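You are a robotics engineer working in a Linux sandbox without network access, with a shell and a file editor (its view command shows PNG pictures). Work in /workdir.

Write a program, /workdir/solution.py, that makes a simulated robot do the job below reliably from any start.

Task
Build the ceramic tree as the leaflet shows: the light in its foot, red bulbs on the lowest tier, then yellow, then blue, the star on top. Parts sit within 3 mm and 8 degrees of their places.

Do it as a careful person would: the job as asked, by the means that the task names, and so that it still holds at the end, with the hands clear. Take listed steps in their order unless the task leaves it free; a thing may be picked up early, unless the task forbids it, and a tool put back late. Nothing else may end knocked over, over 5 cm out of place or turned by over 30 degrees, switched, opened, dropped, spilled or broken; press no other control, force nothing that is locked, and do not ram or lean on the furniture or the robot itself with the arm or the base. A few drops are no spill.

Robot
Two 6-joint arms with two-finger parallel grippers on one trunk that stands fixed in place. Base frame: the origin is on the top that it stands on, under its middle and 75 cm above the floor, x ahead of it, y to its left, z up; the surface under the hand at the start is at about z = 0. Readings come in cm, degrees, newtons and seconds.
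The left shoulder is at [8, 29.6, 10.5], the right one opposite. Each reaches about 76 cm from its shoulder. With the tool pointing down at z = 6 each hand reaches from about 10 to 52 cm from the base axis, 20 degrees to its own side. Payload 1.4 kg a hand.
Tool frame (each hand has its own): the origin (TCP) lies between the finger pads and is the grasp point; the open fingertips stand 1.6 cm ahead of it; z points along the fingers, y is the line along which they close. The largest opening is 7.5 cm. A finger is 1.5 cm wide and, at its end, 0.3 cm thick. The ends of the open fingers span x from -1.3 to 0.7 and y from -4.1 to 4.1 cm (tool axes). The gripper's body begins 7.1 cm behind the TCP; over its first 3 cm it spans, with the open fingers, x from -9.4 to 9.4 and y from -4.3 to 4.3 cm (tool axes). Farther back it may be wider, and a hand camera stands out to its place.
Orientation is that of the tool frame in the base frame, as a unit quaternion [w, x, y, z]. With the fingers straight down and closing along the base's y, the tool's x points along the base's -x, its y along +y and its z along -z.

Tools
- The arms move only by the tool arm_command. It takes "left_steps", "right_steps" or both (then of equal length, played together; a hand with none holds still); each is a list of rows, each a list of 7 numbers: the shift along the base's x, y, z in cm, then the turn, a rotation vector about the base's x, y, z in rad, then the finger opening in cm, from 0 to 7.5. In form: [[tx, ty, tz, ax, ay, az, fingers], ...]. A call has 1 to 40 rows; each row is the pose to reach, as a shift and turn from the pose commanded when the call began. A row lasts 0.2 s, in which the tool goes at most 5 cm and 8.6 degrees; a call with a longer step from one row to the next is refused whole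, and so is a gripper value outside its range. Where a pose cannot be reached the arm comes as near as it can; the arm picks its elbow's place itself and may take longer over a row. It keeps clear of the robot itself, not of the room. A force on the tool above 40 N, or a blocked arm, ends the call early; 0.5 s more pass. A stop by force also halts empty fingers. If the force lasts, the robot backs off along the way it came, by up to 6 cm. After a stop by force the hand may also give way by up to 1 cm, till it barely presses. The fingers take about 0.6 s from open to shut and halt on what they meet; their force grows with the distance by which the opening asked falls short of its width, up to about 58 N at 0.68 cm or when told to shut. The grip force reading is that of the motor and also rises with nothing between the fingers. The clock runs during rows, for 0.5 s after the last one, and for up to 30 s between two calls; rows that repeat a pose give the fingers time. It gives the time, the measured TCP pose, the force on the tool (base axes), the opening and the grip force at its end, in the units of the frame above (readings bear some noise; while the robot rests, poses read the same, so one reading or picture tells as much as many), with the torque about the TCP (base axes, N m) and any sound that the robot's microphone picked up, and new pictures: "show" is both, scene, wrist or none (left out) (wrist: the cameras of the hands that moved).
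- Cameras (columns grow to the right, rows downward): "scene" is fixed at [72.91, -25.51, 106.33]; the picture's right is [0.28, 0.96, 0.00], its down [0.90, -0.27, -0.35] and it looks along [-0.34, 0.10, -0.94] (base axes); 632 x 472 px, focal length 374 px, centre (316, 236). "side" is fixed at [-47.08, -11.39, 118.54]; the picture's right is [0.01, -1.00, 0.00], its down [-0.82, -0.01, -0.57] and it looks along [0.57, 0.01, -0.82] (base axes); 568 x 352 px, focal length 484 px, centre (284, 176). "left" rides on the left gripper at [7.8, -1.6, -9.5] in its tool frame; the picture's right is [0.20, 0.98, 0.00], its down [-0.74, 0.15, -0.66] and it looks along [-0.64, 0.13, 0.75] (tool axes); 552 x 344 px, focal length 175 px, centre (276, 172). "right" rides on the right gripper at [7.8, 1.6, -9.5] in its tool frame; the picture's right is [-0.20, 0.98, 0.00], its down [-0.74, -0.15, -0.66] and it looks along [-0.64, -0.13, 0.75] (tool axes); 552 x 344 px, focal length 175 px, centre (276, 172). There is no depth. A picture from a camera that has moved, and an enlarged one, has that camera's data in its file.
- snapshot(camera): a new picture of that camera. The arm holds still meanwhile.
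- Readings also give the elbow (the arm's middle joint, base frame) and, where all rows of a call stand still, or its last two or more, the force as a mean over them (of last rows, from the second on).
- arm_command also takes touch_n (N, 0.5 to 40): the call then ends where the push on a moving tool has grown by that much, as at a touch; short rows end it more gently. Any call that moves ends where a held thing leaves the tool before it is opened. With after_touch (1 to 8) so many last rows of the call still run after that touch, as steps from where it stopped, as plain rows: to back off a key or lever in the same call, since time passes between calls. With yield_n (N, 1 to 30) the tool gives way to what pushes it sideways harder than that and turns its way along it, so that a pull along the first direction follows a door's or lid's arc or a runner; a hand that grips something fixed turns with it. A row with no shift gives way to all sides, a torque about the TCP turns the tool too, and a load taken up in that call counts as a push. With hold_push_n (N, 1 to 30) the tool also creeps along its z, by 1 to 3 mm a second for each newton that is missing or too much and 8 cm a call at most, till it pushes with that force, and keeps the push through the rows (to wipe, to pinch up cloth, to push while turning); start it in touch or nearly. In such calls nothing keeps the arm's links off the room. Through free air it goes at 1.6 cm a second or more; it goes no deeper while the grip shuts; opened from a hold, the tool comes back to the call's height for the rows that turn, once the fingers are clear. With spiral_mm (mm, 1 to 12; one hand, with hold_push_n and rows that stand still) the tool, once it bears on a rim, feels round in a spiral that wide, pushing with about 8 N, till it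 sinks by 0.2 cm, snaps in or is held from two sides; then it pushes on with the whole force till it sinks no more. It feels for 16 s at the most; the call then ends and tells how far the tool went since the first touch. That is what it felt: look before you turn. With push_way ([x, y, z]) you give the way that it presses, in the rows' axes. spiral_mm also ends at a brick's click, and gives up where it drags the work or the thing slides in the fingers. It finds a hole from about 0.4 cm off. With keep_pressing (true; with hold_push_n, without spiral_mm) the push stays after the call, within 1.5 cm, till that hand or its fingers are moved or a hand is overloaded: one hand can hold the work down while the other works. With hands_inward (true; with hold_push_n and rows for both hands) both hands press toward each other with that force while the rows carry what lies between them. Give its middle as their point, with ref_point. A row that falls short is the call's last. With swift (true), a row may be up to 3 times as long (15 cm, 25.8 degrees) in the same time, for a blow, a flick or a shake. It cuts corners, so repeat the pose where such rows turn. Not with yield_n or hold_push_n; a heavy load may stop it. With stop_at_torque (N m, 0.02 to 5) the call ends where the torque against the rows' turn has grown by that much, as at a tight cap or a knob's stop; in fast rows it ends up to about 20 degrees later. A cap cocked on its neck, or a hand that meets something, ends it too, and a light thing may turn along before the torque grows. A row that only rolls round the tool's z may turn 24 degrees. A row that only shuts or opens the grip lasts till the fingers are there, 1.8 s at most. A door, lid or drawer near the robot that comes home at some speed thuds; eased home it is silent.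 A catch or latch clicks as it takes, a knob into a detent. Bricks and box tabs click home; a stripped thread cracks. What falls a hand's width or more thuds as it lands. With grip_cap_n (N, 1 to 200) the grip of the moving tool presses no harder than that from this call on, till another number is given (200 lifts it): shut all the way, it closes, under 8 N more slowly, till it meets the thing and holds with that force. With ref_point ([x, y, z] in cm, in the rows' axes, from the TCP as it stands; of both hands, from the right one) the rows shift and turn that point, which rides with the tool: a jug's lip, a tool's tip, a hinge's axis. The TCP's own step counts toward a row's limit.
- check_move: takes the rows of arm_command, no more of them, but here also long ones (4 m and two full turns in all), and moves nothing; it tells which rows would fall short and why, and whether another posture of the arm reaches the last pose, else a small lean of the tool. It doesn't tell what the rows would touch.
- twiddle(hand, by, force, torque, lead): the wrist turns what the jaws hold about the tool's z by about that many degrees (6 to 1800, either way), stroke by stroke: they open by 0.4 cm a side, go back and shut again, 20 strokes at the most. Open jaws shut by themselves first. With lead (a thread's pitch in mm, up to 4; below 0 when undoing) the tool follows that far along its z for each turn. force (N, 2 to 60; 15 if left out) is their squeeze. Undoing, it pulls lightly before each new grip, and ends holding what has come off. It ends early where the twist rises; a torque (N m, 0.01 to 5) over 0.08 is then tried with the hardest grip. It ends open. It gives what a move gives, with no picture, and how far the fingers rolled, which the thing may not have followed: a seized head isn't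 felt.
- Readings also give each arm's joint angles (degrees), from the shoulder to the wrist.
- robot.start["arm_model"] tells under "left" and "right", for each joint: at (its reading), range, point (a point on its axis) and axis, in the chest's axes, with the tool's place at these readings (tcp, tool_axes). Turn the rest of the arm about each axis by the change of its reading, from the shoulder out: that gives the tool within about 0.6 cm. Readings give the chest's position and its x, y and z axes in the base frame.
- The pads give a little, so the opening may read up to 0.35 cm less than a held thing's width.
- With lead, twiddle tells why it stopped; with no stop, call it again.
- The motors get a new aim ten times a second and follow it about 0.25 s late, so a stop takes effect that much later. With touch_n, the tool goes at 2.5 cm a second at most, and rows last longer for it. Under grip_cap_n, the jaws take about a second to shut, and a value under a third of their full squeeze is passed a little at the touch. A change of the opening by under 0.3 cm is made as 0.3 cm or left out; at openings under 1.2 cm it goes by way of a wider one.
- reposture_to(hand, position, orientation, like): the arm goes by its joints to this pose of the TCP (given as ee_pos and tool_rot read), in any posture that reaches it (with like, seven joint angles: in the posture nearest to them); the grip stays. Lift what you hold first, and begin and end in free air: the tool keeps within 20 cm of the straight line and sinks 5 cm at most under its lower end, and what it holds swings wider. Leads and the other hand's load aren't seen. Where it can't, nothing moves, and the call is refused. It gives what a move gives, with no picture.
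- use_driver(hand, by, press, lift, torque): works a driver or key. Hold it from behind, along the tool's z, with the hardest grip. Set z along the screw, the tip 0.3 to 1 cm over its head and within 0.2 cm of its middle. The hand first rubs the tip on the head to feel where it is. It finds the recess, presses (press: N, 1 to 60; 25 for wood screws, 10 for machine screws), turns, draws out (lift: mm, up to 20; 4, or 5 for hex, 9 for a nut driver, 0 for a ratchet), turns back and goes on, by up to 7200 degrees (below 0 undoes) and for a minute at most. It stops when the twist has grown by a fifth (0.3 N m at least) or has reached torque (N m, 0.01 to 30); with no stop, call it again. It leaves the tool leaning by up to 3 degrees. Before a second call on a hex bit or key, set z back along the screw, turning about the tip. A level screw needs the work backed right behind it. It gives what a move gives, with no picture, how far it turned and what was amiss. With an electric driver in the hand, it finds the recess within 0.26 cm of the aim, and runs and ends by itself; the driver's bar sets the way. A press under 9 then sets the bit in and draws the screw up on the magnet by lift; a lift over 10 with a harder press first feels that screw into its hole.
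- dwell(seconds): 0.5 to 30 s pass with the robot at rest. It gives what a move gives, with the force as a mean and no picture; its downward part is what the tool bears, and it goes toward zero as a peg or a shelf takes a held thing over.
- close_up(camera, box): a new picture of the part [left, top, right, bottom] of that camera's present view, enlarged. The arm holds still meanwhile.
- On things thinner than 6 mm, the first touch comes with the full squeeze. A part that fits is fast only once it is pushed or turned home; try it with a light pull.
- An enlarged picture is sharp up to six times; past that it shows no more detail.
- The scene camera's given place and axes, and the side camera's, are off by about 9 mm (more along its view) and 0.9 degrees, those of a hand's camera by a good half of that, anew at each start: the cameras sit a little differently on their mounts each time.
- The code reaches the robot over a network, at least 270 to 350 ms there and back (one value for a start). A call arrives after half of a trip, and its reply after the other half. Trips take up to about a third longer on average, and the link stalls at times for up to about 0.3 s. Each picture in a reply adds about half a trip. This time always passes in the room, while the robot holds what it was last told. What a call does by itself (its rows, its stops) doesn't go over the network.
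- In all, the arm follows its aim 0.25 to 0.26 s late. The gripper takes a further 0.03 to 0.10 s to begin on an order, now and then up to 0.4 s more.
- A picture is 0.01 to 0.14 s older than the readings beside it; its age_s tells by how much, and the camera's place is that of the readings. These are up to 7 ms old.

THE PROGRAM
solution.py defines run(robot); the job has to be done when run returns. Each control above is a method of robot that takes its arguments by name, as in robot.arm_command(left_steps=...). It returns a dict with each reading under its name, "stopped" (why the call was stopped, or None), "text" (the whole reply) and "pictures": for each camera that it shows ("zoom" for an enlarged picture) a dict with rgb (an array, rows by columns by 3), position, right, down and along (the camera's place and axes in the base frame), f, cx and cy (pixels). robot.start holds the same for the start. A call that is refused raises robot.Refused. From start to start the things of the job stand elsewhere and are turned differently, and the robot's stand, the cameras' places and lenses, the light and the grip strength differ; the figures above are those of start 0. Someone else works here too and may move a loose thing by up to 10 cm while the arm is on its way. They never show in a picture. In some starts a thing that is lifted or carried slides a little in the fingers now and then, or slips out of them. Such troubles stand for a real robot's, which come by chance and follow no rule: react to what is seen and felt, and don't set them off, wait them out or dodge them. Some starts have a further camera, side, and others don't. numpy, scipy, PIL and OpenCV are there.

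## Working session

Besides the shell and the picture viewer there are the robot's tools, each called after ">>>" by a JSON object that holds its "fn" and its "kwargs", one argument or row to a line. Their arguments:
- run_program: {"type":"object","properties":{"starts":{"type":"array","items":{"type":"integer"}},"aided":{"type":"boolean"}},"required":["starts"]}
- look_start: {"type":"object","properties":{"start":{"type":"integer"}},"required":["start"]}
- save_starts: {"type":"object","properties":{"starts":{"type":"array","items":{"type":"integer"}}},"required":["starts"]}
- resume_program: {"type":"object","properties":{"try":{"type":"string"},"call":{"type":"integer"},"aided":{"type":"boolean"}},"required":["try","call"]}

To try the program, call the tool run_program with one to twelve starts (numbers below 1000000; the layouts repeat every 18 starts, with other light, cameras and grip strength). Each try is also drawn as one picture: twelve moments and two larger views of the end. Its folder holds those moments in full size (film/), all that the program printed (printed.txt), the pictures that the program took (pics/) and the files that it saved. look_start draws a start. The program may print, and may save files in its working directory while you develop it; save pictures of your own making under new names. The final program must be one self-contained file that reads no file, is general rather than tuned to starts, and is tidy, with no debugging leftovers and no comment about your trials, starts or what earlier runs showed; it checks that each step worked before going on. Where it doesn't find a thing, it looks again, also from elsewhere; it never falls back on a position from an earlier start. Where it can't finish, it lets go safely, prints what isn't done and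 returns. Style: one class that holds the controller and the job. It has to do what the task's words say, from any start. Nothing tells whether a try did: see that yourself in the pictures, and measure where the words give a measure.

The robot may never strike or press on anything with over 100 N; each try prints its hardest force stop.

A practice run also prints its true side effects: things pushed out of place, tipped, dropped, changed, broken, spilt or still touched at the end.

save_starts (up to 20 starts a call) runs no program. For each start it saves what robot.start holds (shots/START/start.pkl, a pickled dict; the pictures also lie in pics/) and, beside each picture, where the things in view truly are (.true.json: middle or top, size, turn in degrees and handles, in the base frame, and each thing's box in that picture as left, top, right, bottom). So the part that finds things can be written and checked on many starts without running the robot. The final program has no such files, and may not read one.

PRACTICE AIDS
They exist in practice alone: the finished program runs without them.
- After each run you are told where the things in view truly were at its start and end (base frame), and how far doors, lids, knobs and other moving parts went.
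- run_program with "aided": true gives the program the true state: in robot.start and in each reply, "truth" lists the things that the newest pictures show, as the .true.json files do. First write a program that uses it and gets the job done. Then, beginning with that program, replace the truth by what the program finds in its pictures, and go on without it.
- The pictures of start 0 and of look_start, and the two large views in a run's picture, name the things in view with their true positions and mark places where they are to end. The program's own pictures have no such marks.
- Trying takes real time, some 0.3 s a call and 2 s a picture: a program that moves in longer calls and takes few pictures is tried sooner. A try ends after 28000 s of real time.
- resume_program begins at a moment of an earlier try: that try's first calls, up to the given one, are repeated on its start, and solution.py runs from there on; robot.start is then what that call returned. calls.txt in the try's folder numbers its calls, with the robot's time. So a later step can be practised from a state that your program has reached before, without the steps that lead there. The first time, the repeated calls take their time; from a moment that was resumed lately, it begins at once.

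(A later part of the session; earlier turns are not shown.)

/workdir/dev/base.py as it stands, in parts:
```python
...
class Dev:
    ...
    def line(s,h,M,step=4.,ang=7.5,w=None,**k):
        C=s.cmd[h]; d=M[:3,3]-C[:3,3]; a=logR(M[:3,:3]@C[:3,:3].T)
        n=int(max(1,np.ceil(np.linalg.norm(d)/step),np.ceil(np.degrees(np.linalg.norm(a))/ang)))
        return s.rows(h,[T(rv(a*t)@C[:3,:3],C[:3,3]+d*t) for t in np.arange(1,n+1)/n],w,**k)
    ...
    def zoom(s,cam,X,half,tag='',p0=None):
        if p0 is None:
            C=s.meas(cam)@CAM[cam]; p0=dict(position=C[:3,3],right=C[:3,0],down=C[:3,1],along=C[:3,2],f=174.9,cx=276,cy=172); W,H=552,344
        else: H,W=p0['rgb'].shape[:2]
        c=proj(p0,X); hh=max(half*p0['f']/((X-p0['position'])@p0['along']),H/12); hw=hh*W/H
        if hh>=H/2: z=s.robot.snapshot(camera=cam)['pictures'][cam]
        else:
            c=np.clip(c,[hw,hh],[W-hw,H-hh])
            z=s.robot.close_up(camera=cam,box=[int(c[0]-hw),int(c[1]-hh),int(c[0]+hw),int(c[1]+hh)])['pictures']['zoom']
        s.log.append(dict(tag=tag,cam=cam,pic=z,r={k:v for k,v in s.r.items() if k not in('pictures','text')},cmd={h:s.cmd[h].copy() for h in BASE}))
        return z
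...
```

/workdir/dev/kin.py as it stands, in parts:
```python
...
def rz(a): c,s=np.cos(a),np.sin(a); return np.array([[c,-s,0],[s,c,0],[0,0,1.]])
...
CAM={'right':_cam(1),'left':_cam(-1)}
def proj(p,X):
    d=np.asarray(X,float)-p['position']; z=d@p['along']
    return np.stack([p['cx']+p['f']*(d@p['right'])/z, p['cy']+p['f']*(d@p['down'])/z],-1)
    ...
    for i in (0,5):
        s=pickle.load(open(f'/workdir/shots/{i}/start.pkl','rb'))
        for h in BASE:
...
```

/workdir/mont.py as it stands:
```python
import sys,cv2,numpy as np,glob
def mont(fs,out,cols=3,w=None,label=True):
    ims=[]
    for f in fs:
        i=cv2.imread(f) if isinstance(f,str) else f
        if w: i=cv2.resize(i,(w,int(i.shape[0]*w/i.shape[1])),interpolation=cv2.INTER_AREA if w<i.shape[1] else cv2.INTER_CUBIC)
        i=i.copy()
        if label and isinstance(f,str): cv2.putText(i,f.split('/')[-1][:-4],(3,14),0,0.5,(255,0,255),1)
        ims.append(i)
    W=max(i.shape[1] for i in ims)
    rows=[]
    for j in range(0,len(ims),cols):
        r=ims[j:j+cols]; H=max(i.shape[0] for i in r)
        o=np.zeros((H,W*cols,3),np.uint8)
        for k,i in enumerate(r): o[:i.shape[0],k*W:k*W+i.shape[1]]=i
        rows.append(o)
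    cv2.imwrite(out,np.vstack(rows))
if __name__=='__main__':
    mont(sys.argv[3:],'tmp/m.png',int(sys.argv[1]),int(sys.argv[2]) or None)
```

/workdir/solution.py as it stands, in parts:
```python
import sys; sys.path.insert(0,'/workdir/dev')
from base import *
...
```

View /workdir/tmp/a.png

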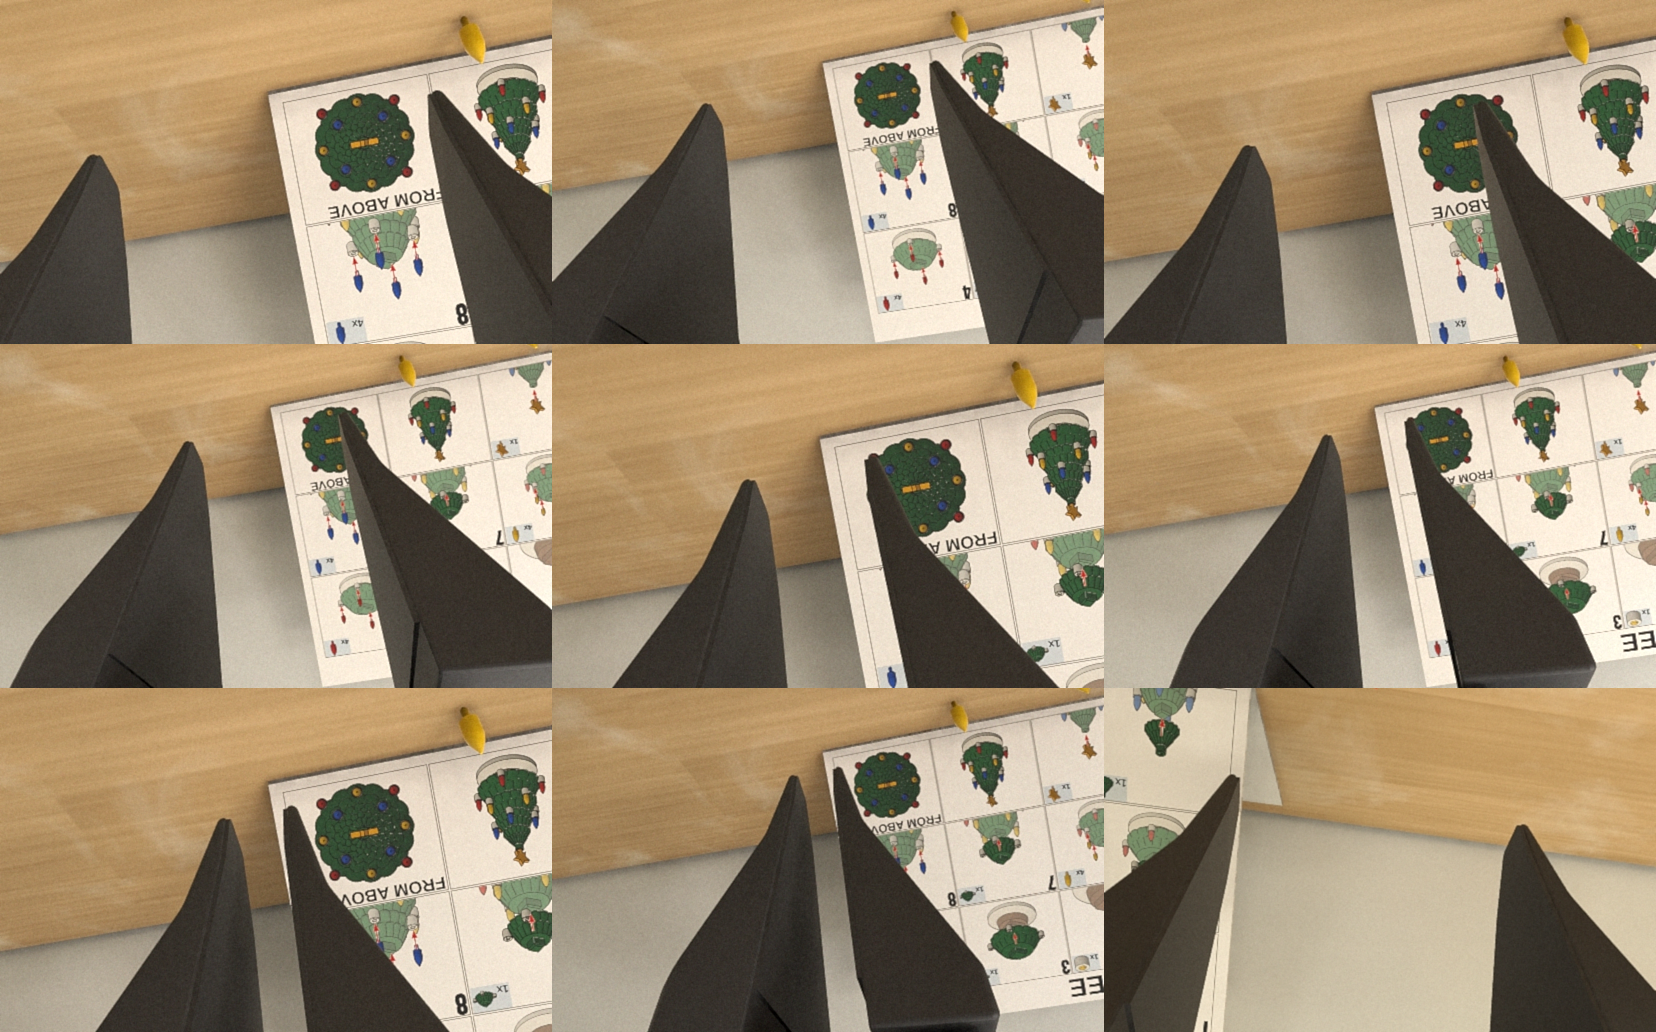

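View /workdir/tmp/b.png

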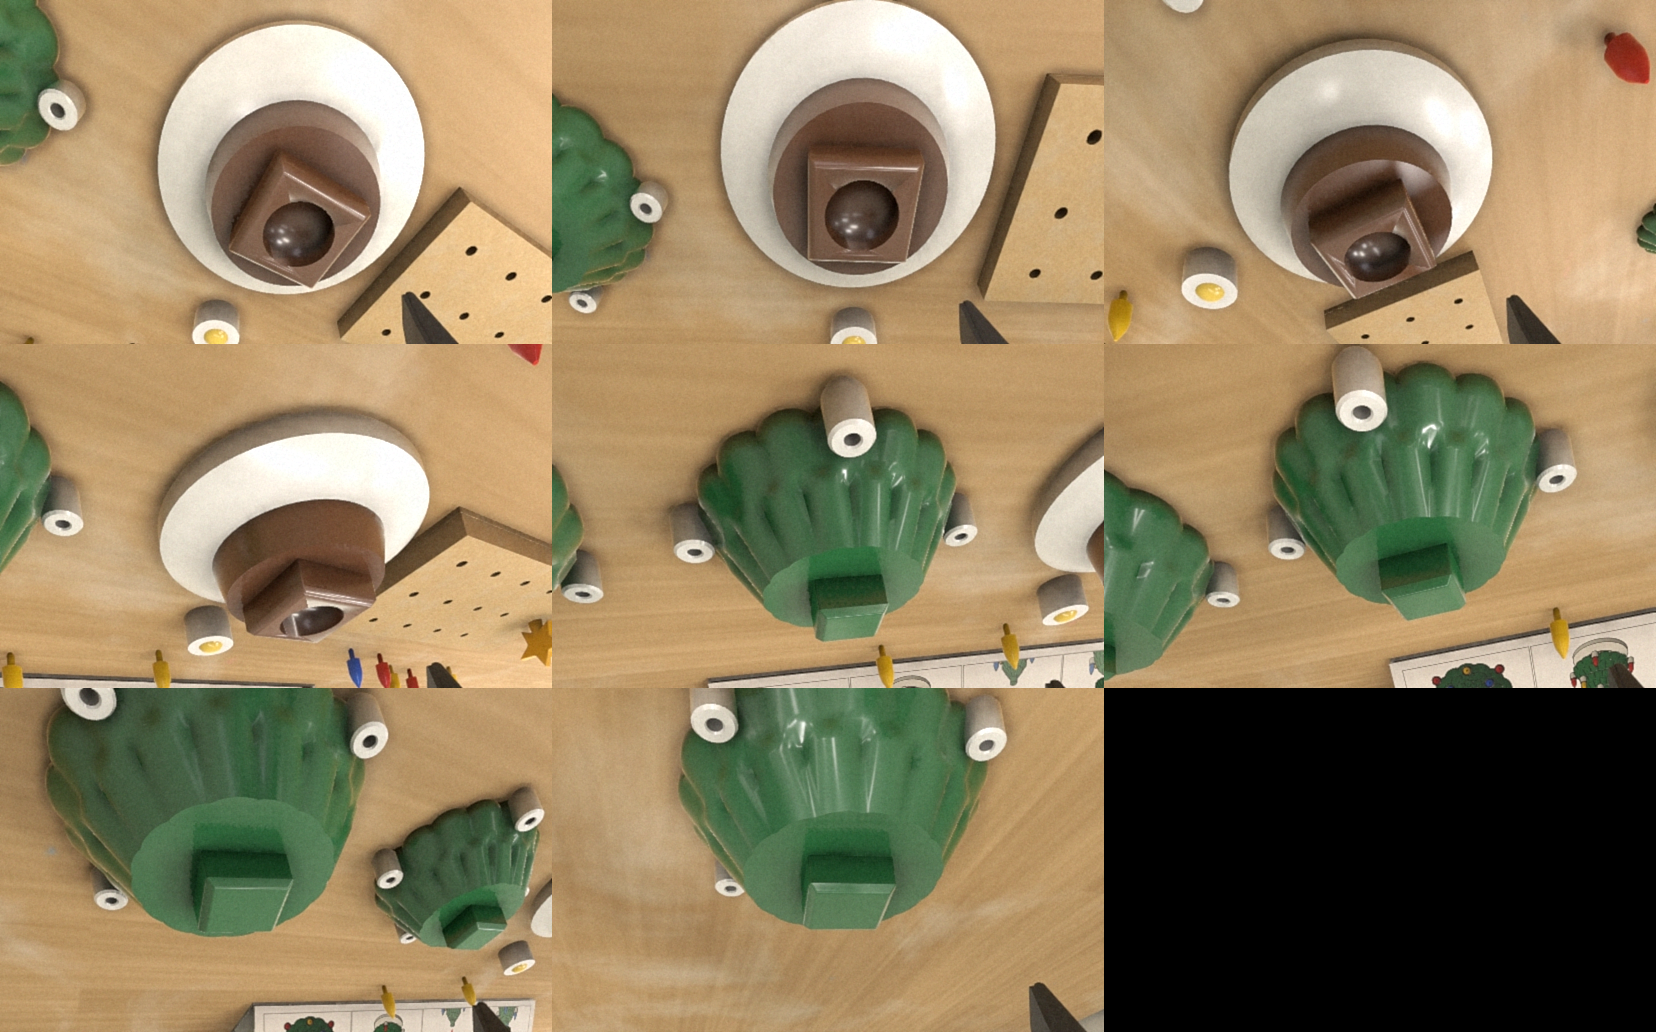

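```bash
cd /workdir; python3 - <<'E'
from mont import mont
import pickle,cv2
ims=[]
for i in range(18):
    s=pickle.load(open(f'shots/{i}/start.pkl','rb')); im=s['pictures']['scene']['rgb'][...,::-1].copy()
    cv2.putText(im,str(i),(5,30),0,1,(255,0,255),2); ims.append(im)
    print(i,[round(x) for x in s['left_ee_pos']],[round(x) for x in s['right_ee_pos']],[round(x) for x in s['pictures']['scene']['position']],round(s['pictures']['scene']['f']),im.shape, [round(x) for x in s['pictures']['side']['position']],s['pictures']['left']['rgb'].shape,round(s['pictures']['left']['f']))
mont(ims[:9],'tmp/a.png',3,632); mont(ims[9:],'tmp/b.png',3,632)
E
```

```text
0 [30, 24, 14] [40, -30, 12] [73, -26, 106] 374 (472, 632, 3) [-47, -11, 119] (344, 552, 3) 175
1 [39, 22, 13] [40, -30, 12] [-40, -3, 70] 559 (472, 632, 3) [-12, 53, 109] (344, 552, 3) 175
2 [30, 24, 14] [40, -30, 12] [-107, 26, 103] 648 (472, 632, 3) [-45, 3, 66] (344, 552, 3) 175
3 [30, 24, 11] [40, -30, 12] [-107, -21, 99] 648 (472, 632, 3) [-10, 24, 81] (344, 552, 3) 175
4 [39, 22, 13] [40, -30, 12] [-65, 20, 76] 648 (472, 632, 3) [-139, 50, 119] (344, 552, 3) 175
5 [39, 22, 13] [40, -30, 11] [105, -45, 79] 509 (472, 632, 3) [-20, -14, 79] (344, 552, 3) 175
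6 [39, 22, 11] [40, -30, 12] [100, -43, 83] 540 (472, 632, 3) [-6, -40, 83] (344, 552, 3) 175
7 [39, 22, 13] [40, -30, 12] [2, 22, 87] 539 (472, 632, 3) [-42, 6, 38] (344, 552, 3) 175
8 [30, 24, 13] [40, -30, 12] [-66, 16, 89] 648 (472, 632, 3) [-68, 75, 110] (344, 552, 3) 175
9 [30, 24, 14] [40, -30, 12] [-15, 11, 89] 524 (472, 632, 3) [-69, -2, 148] (344, 552, 3) 175
10 [40, 30, 12] [40, -30, 12] [-24, -44, 97] 610 (472, 632, 3) [-66, 94, 139] (344, 552, 3) 175
11 [30, 24, 14] [40, -30, 12] [-27, -13, 79] 556 (472, 632, 3) [-88, -7, 123] (344, 552, 3) 175
12 [40, 30, 11] [40, -30, 12] [-20, -42, 91] 550 (472, 632, 3) [-13, 89, 104] (344, 552, 3) 175
13 [39, 30, 11] [40, -30, 12] [-68, 91, 129] 648 (472, 632, 3) [-22, -50, 80] (344, 552, 3) 175
14 [30, 24, 12] [40, -30, 12] [-30, -17, 80] 596 (472, 632, 3) [-88, -13, 128] (344, 552, 3) 175
15 [39, 22, 13] [40, -30, 12] [-70, 3, 92] 648 (472, 632, 3) [-80, 59, 115] (344, 552, 3) 175
16 [39, 22, 12] [40, -30, 12] [-12, 27, 94] 498 (472, 632, 3) [48, -70, 98] (344, 552, 3) 175
17 [39, 22, 14] [40, -30, 12] [-37, -13, 81] 554 (472, 632, 3) [-34, 71, 146] (344, 552, 3) 175
```

View /workdir/tmp/a.png

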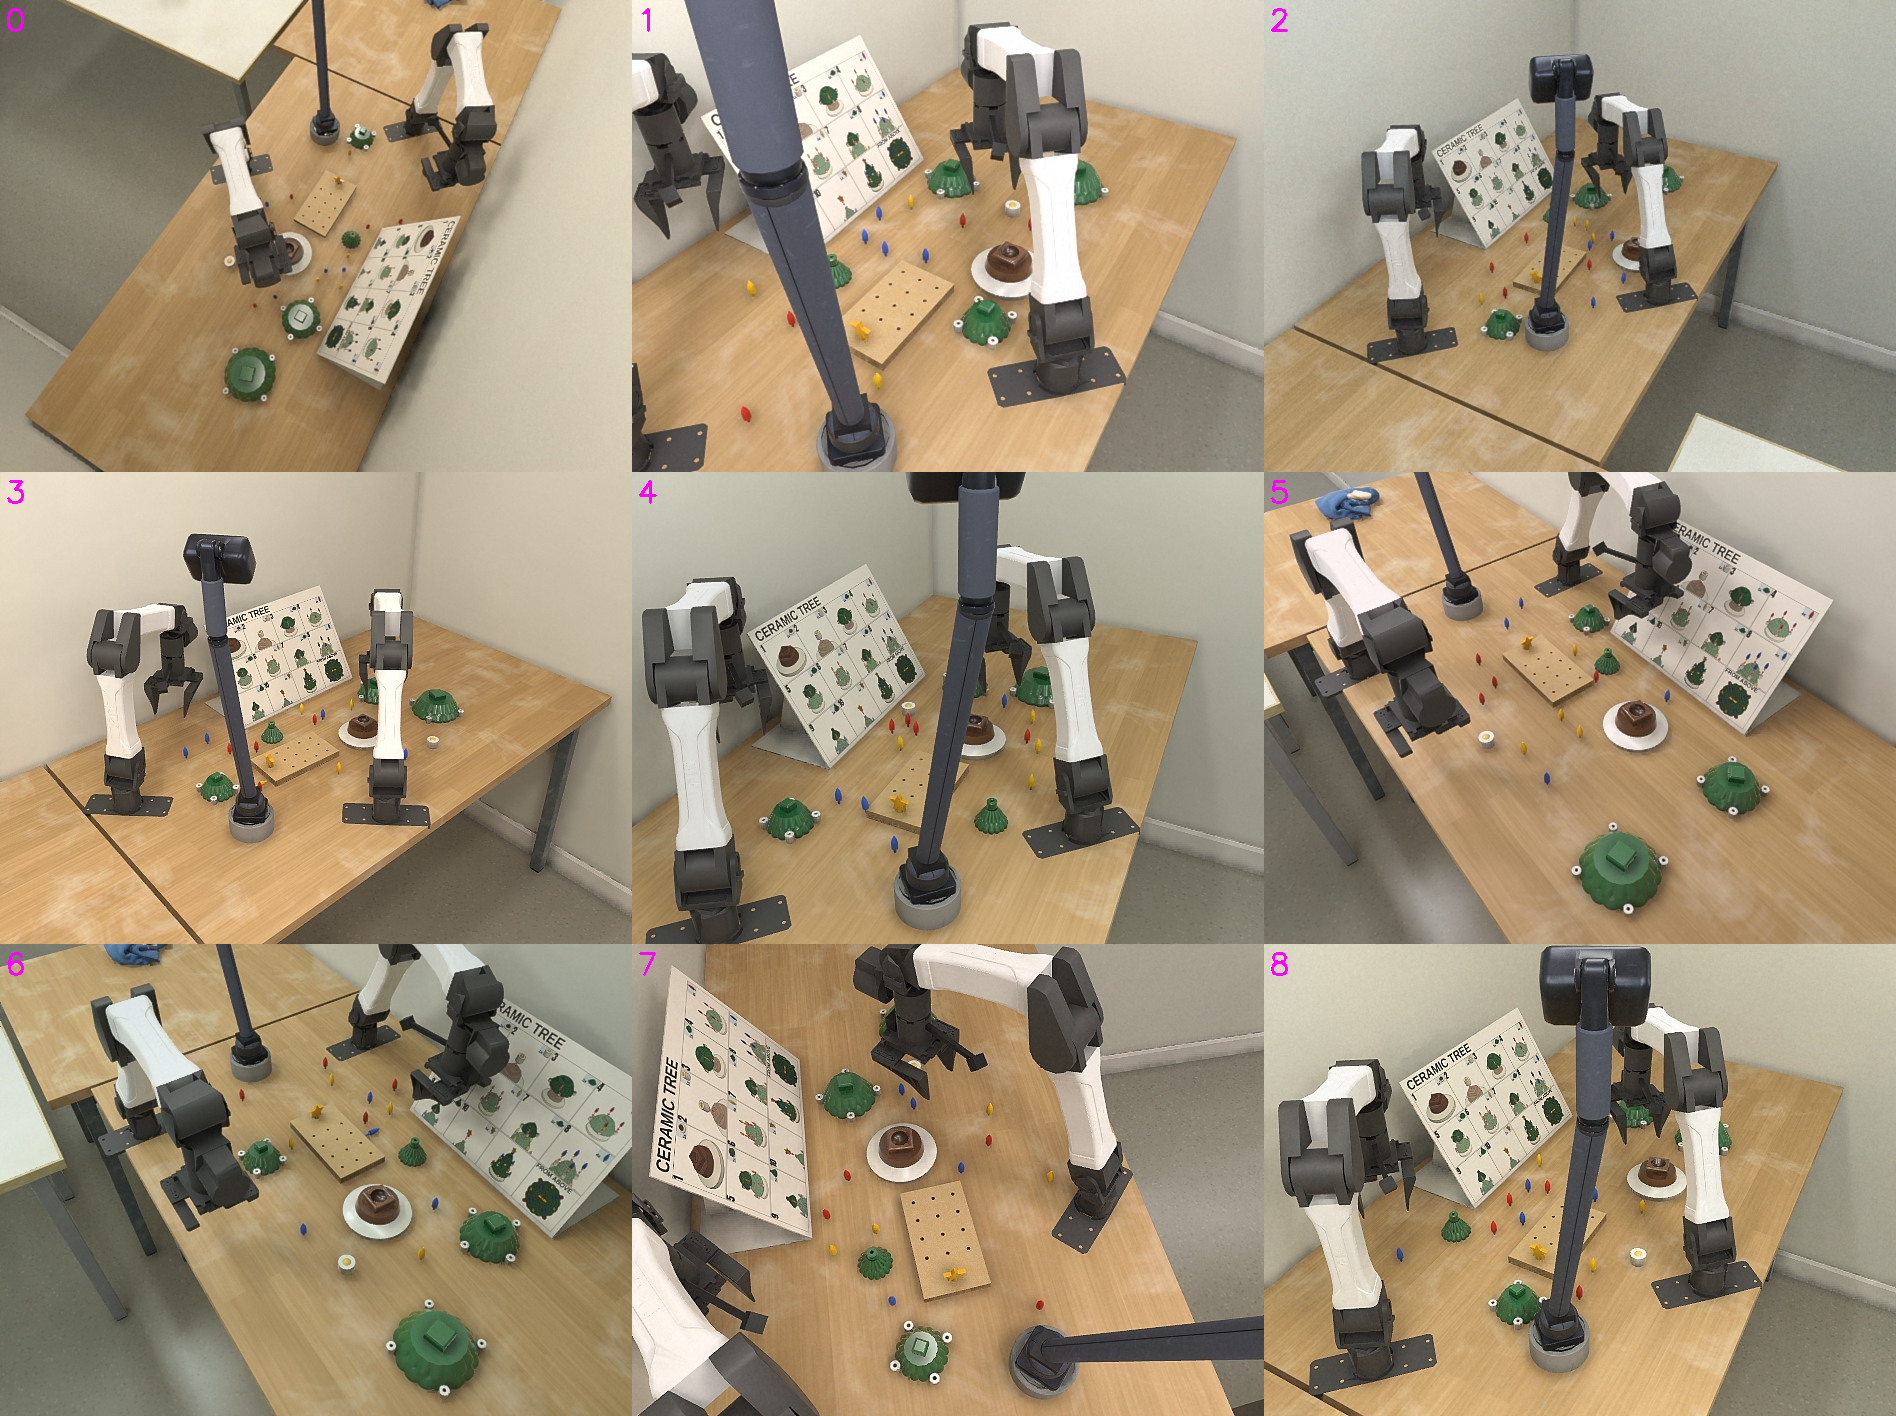

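View /workdir/tmp/b.png

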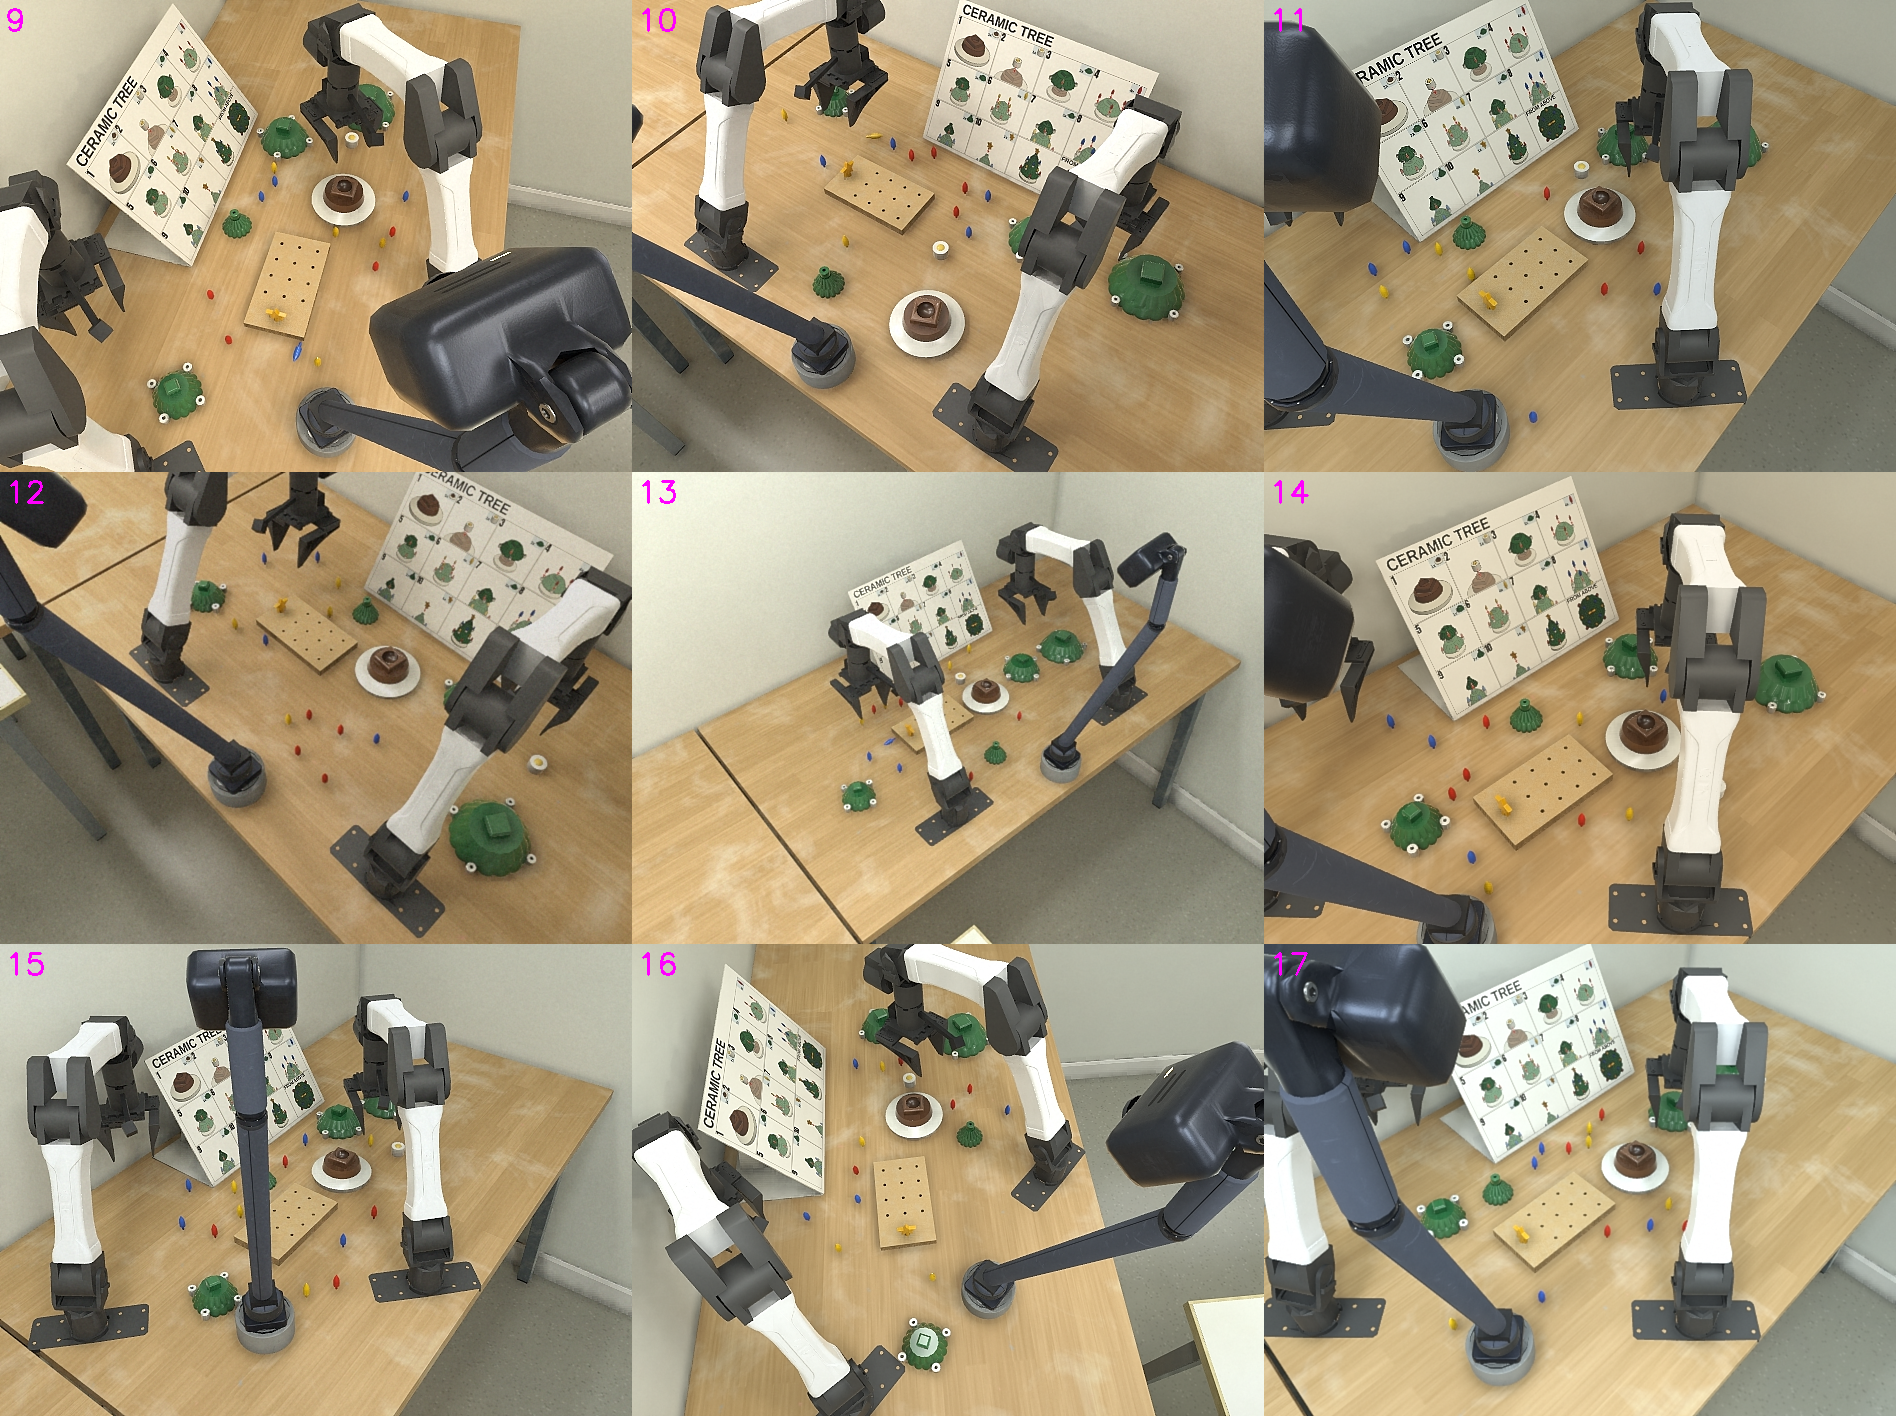

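```bash
cd /workdir; ls runs/007_start12/pics/*zoom.png | wc -l; python3 mont.py 4 460 $(ls runs/007_start12/pics/*zoom.png); cat runs/007_start12/pics/006_zoom.json; cat runs/007_start12/calls.txt | head -20
```

```text
16
{"position": [33.87, 16.18, 16.94], "right": [0.2269, 0.9715, -0.0689], "down": [0.4931, -0.0536, 0.8683], "along": [0.8399, -0.2311, -0.4912], "f": 724.9, "cx": 302.9, "cy": 393.7, "age_s": 0.098}1 1.5 s arm_command
2 2.9 s arm_command
3 4.9 s arm_command
4 5.2 s snapshot
5 5.7 s close_up
6 7.3 s arm_command
7 7.6 s snapshot
8 8.0 s close_up
9 10.0 s arm_command
10 10.3 s snapshot
11 10.8 s close_up
12 12.8 s arm_command
13 13.1 s snapshot
14 13.6 s close_up
15 16.2 s arm_command
16 17.8 s arm_command
17 18.1 s snapshot
18 18.5 s close_up
19 20.3 s arm_command
20 20.6 s snapshot
```

View /workdir/tmp/m.png

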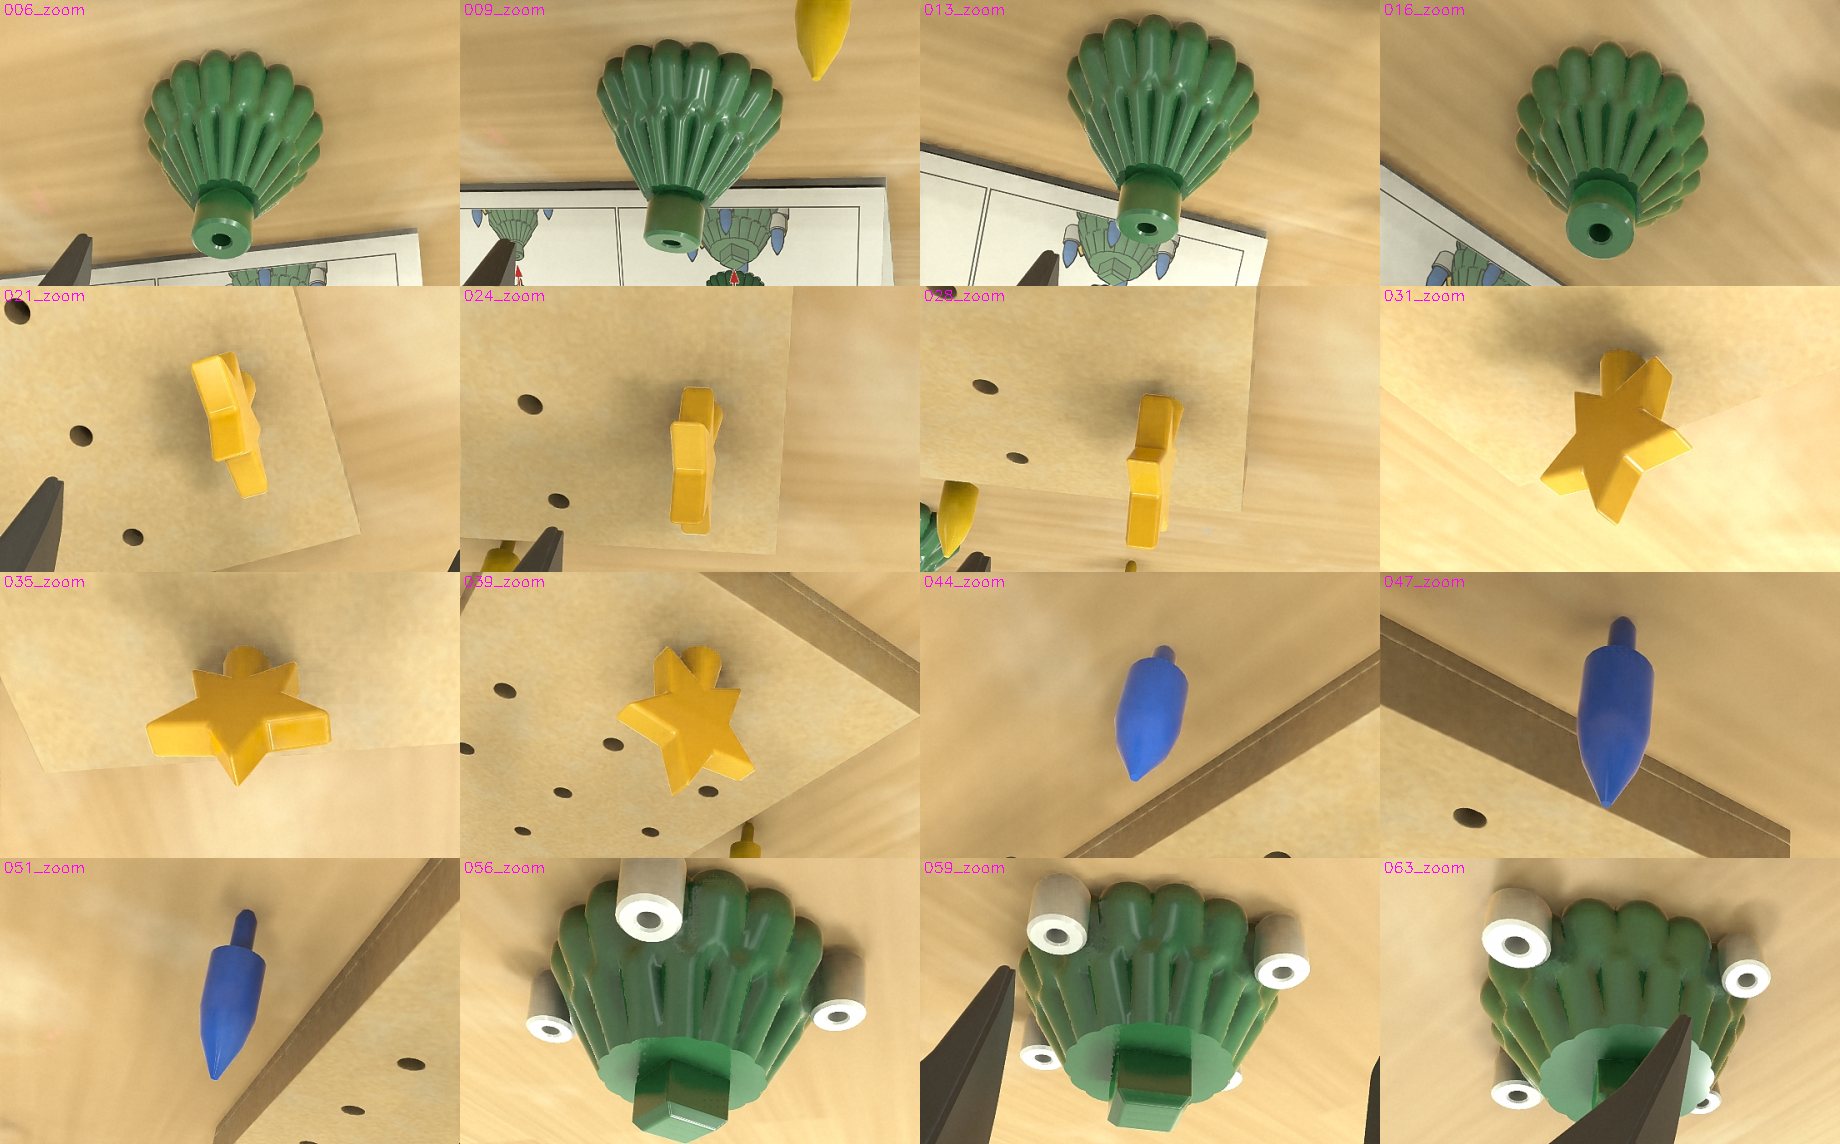

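```bash
cd /workdir; cat > dev/ortho.py <<'E'
import sys,pickle,cv2; sys.path[:0]=['/workdir','/workdir/dev']
from kin import *; from mont import mont
def ortho(p,z=0,s=2.2):
    xs=110-np.arange(int(150*s))/s; ys=100-np.arange(int(200*s))/s
    X=np.stack(np.broadcast_arrays(xs[:,None],ys[None,:],z),-1); u=proj(p,X).astype(np.float32)-.5
    u[(X-p['position'])@p['along']<1]=-9
    return cv2.remap(p['rgb'][...,::-1].copy(),u[...,0],u[...,1],cv2.INTER_LINEAR)
ims=[]
for i in map(int,sys.argv[1:]):
    s=pickle.load(open(f'/workdir/shots/{i}/start.pkl','rb'))
    a,b=ortho(s['pictures']['scene']),ortho(s['pictures']['side'])
    wood=lambda a:(a[...,2].astype(int)-a[...,0]>55)
    im=np.where((wood(b)&~wood(a))[...,None]|(a.sum(2)==0)[...,None],b,a)
    for y in (30,-30): cv2.circle(im,(int((100-y)*2.2),int(104*2.2)),4,(255,0,255),-1)
    cv2.putText(im,str(i),(5,30),0,1,(255,0,255),2); ims.append(im)
mont(ims,'/workdir/tmp/m.png',4)
E
python3 dev/ortho.py 0 1 2 3 5 6 8 9 10 12 13 16
```

```text
(no output)
```

View /workdir/tmp/m.png

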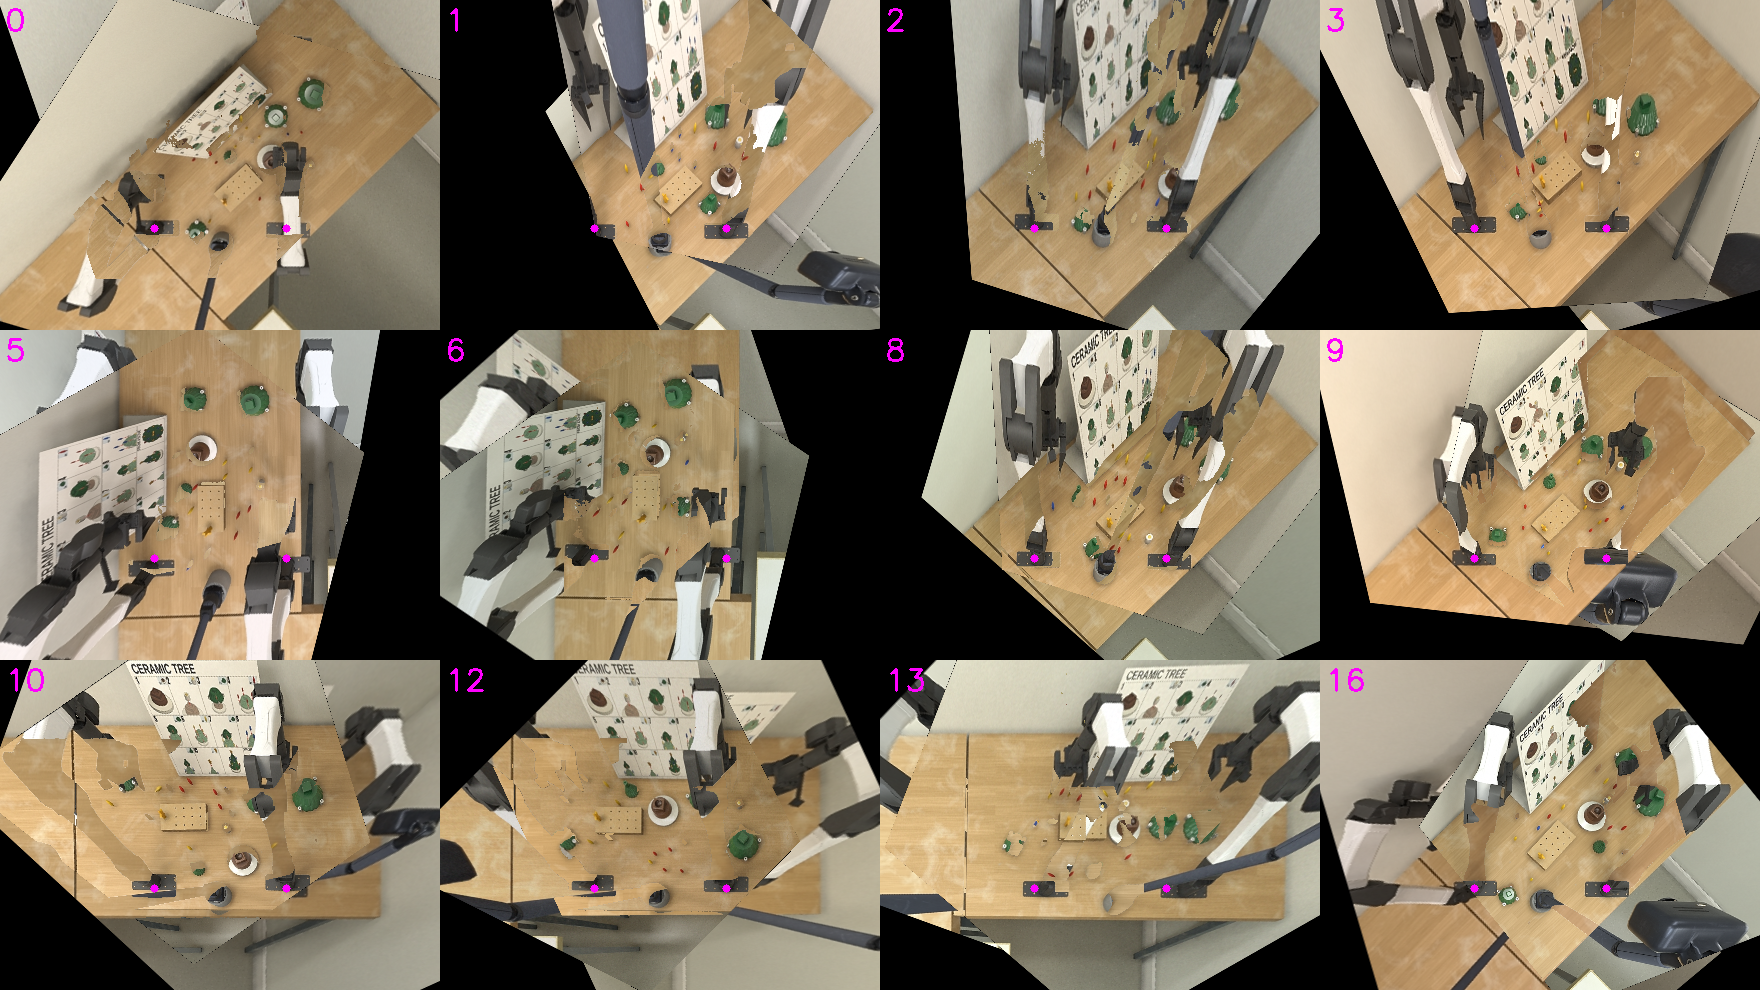

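```bash
cd /workdir; cat > dev/leaf0.py <<'E'
import sys,pickle,cv2; sys.path[:0]=['/workdir','/workdir/dev']
from kin import *; from mont import mont
from scipy.optimize import least_squares
obs={14:[(113,88),(309,5),(354,157),(190,246)],4:[(116,170),(233,93),(293,197),(197,294)],9:[(67,161),(173,4),(258,100),(191,265)],0:[(460,216),(383,386),(317,354),(404,224)]}
ims=[]
for i,uv in obs.items():
    p=pickle.load(open(f'/workdir/shots/{i}/start.pkl','rb'))['pictures']['scene']
    def pts(x,a,b): return (rz(x[2])@np.array([b*np.cos(x[5]),a,b*np.sin(x[5])+.2]).reshape(3,-1)).T+[x[0],x[1],0]
    f=lambda x:(proj(p,pts(x,np.array([1,-1,-1,1])*x[3]/2,np.array([1,1,0,0])*x[4]))-uv).ravel()
    r=least_squares(f,[55,0,.8,42,30,1.]); x=r.x; print(i,x,np.degrees(x[[2,5]]),np.abs(r.fun).max())
    a,b=np.meshgrid(22-np.arange(440)/10,32-np.arange(340)/10); u=proj(p,pts(x,a.ravel(),b.ravel())).reshape(340,440,2).astype(np.float32)-.5
    ims.append(cv2.remap(p['rgb'][...,::-1].copy(),u[...,0],u[...,1],cv2.INTER_CUBIC))
mont(ims,'/workdir/tmp/a.png',4)
# mast
obs={3:[(251,352),(216,159),(219,85)],2:[(283,332),(301,153),(297,78)],13:[(429,292),(525,152),(517,87)],15:[(266,388),(247,170),(241,40)]}
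for k in range(3):
    ps={i:pickle.load(open(f'/workdir/shots/{i}/start.pkl','rb'))['pictures']['scene'] for i in obs}
    r=least_squares(lambda x:np.concatenate([proj(ps[i],x)-obs[i][k] for i in obs]),[0,0,20.]); print(r.x,r.fun)
E
python3 dev/leaf0.py
```

```text
14 [50.8  -6.66  0.73 39.2  29.76  1.07] [41.87 61.44] 2.316907084055657
4 [49.53 -7.99  0.79 41.85 27.68  1.02] [45.29 58.53] 0.6816945035126594
9 [53.5  -8.13  0.78 42.93 28.63  1.  ] [44.66 57.06] 4.859636691605772
0 [52.94 -5.39  0.74 45.92 23.82  0.95] [42.32 54.4 ] 5.362952571585993
[-4.23  0.04  7.75] [-5.43 -4.09  2.98 -0.73 -3.24  4.9   5.04  0.62]
[-19.64   0.66  58.92] [-9.7  -3.35 -0.64 -6.76 -5.31  6.76  9.05  2.66]
[-14.99   0.14  69.35] [-9.01 -7.44 -3.06 -8.12 -4.72  9.97 10.1   4.1 ]
```

View /workdir/tmp/a.png

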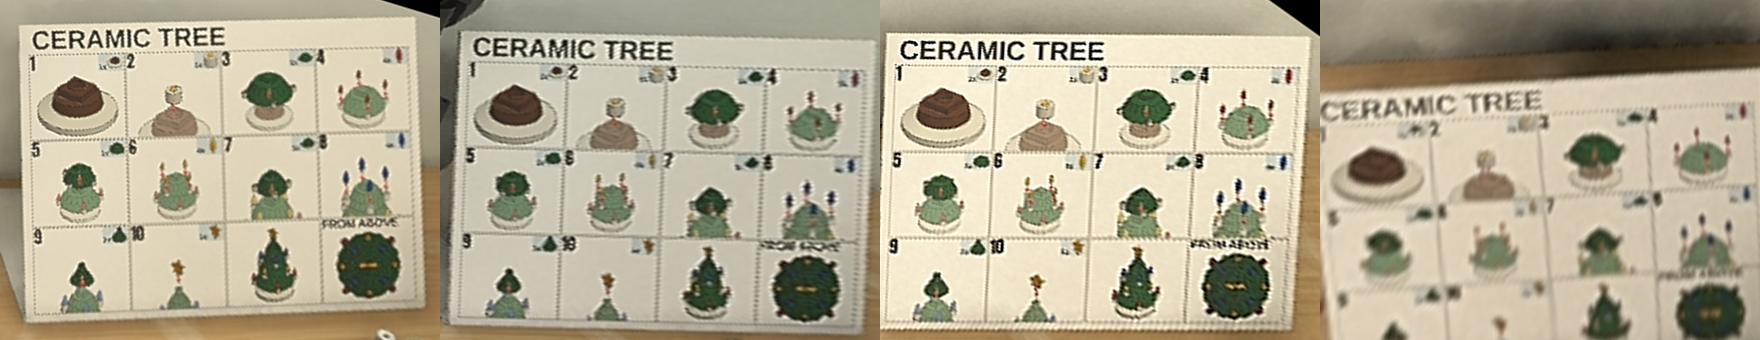

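```bash
cd /workdir
cat > dev/fing0.py <<'E'
import sys,pickle,cv2; sys.path[:0]=['/workdir','/workdir/dev']
from kin import *; from mont import mont
L=pickle.load(open('/workdir/runs/008_start31/log.pkl','rb'))
ims=[]
for k in (1,3,7,9,11,15):
    e=L[k]; h=e['cam']; p=e['pic']; w=e['tag'][1]; C=CAM[h]
    q=dict(p,position=C[:3,3],right=C[:3,0],down=C[:3,1],along=C[:3,2])
    s=-1 if h=='right' else 1
    x,z=np.meshgrid(3-np.arange(300)/25,-7+np.arange(260)/25)
    u=proj(q,np.stack([x,0*x+s*w/2,z],-1)).astype(np.float32)-.5
    im=cv2.remap(p['rgb'][...,::-1].copy(),u[...,0],u[...,1],cv2.INTER_CUBIC); im=np.clip(im*2.5,0,255).astype(np.uint8)
    im=cv2.resize(im,None,fx=2,fy=2)
    for a in range(-9,4): cv2.line(im,((3-a)*50,0),((3-a)*50,520),(0,0,255) if a==0 else (0,160,0),1)
    for a in range(-7,4): cv2.line(im,(0,(a+7)*50),(600,(a+7)*50),(0,0,255) if a==0 else (0,160,0),1)
    ims.append(im)
mont(ims,'/workdir/tmp/a.png',3)
L=pickle.load(open('/workdir/runs/006_start13/log.pkl','rb'))
mont([e['pic']['rgb'][...,::-1] for e in L[:5]],'/workdir/tmp/b.png',3)
E
python3 dev/fing0.py
```

```text
(no output)
```

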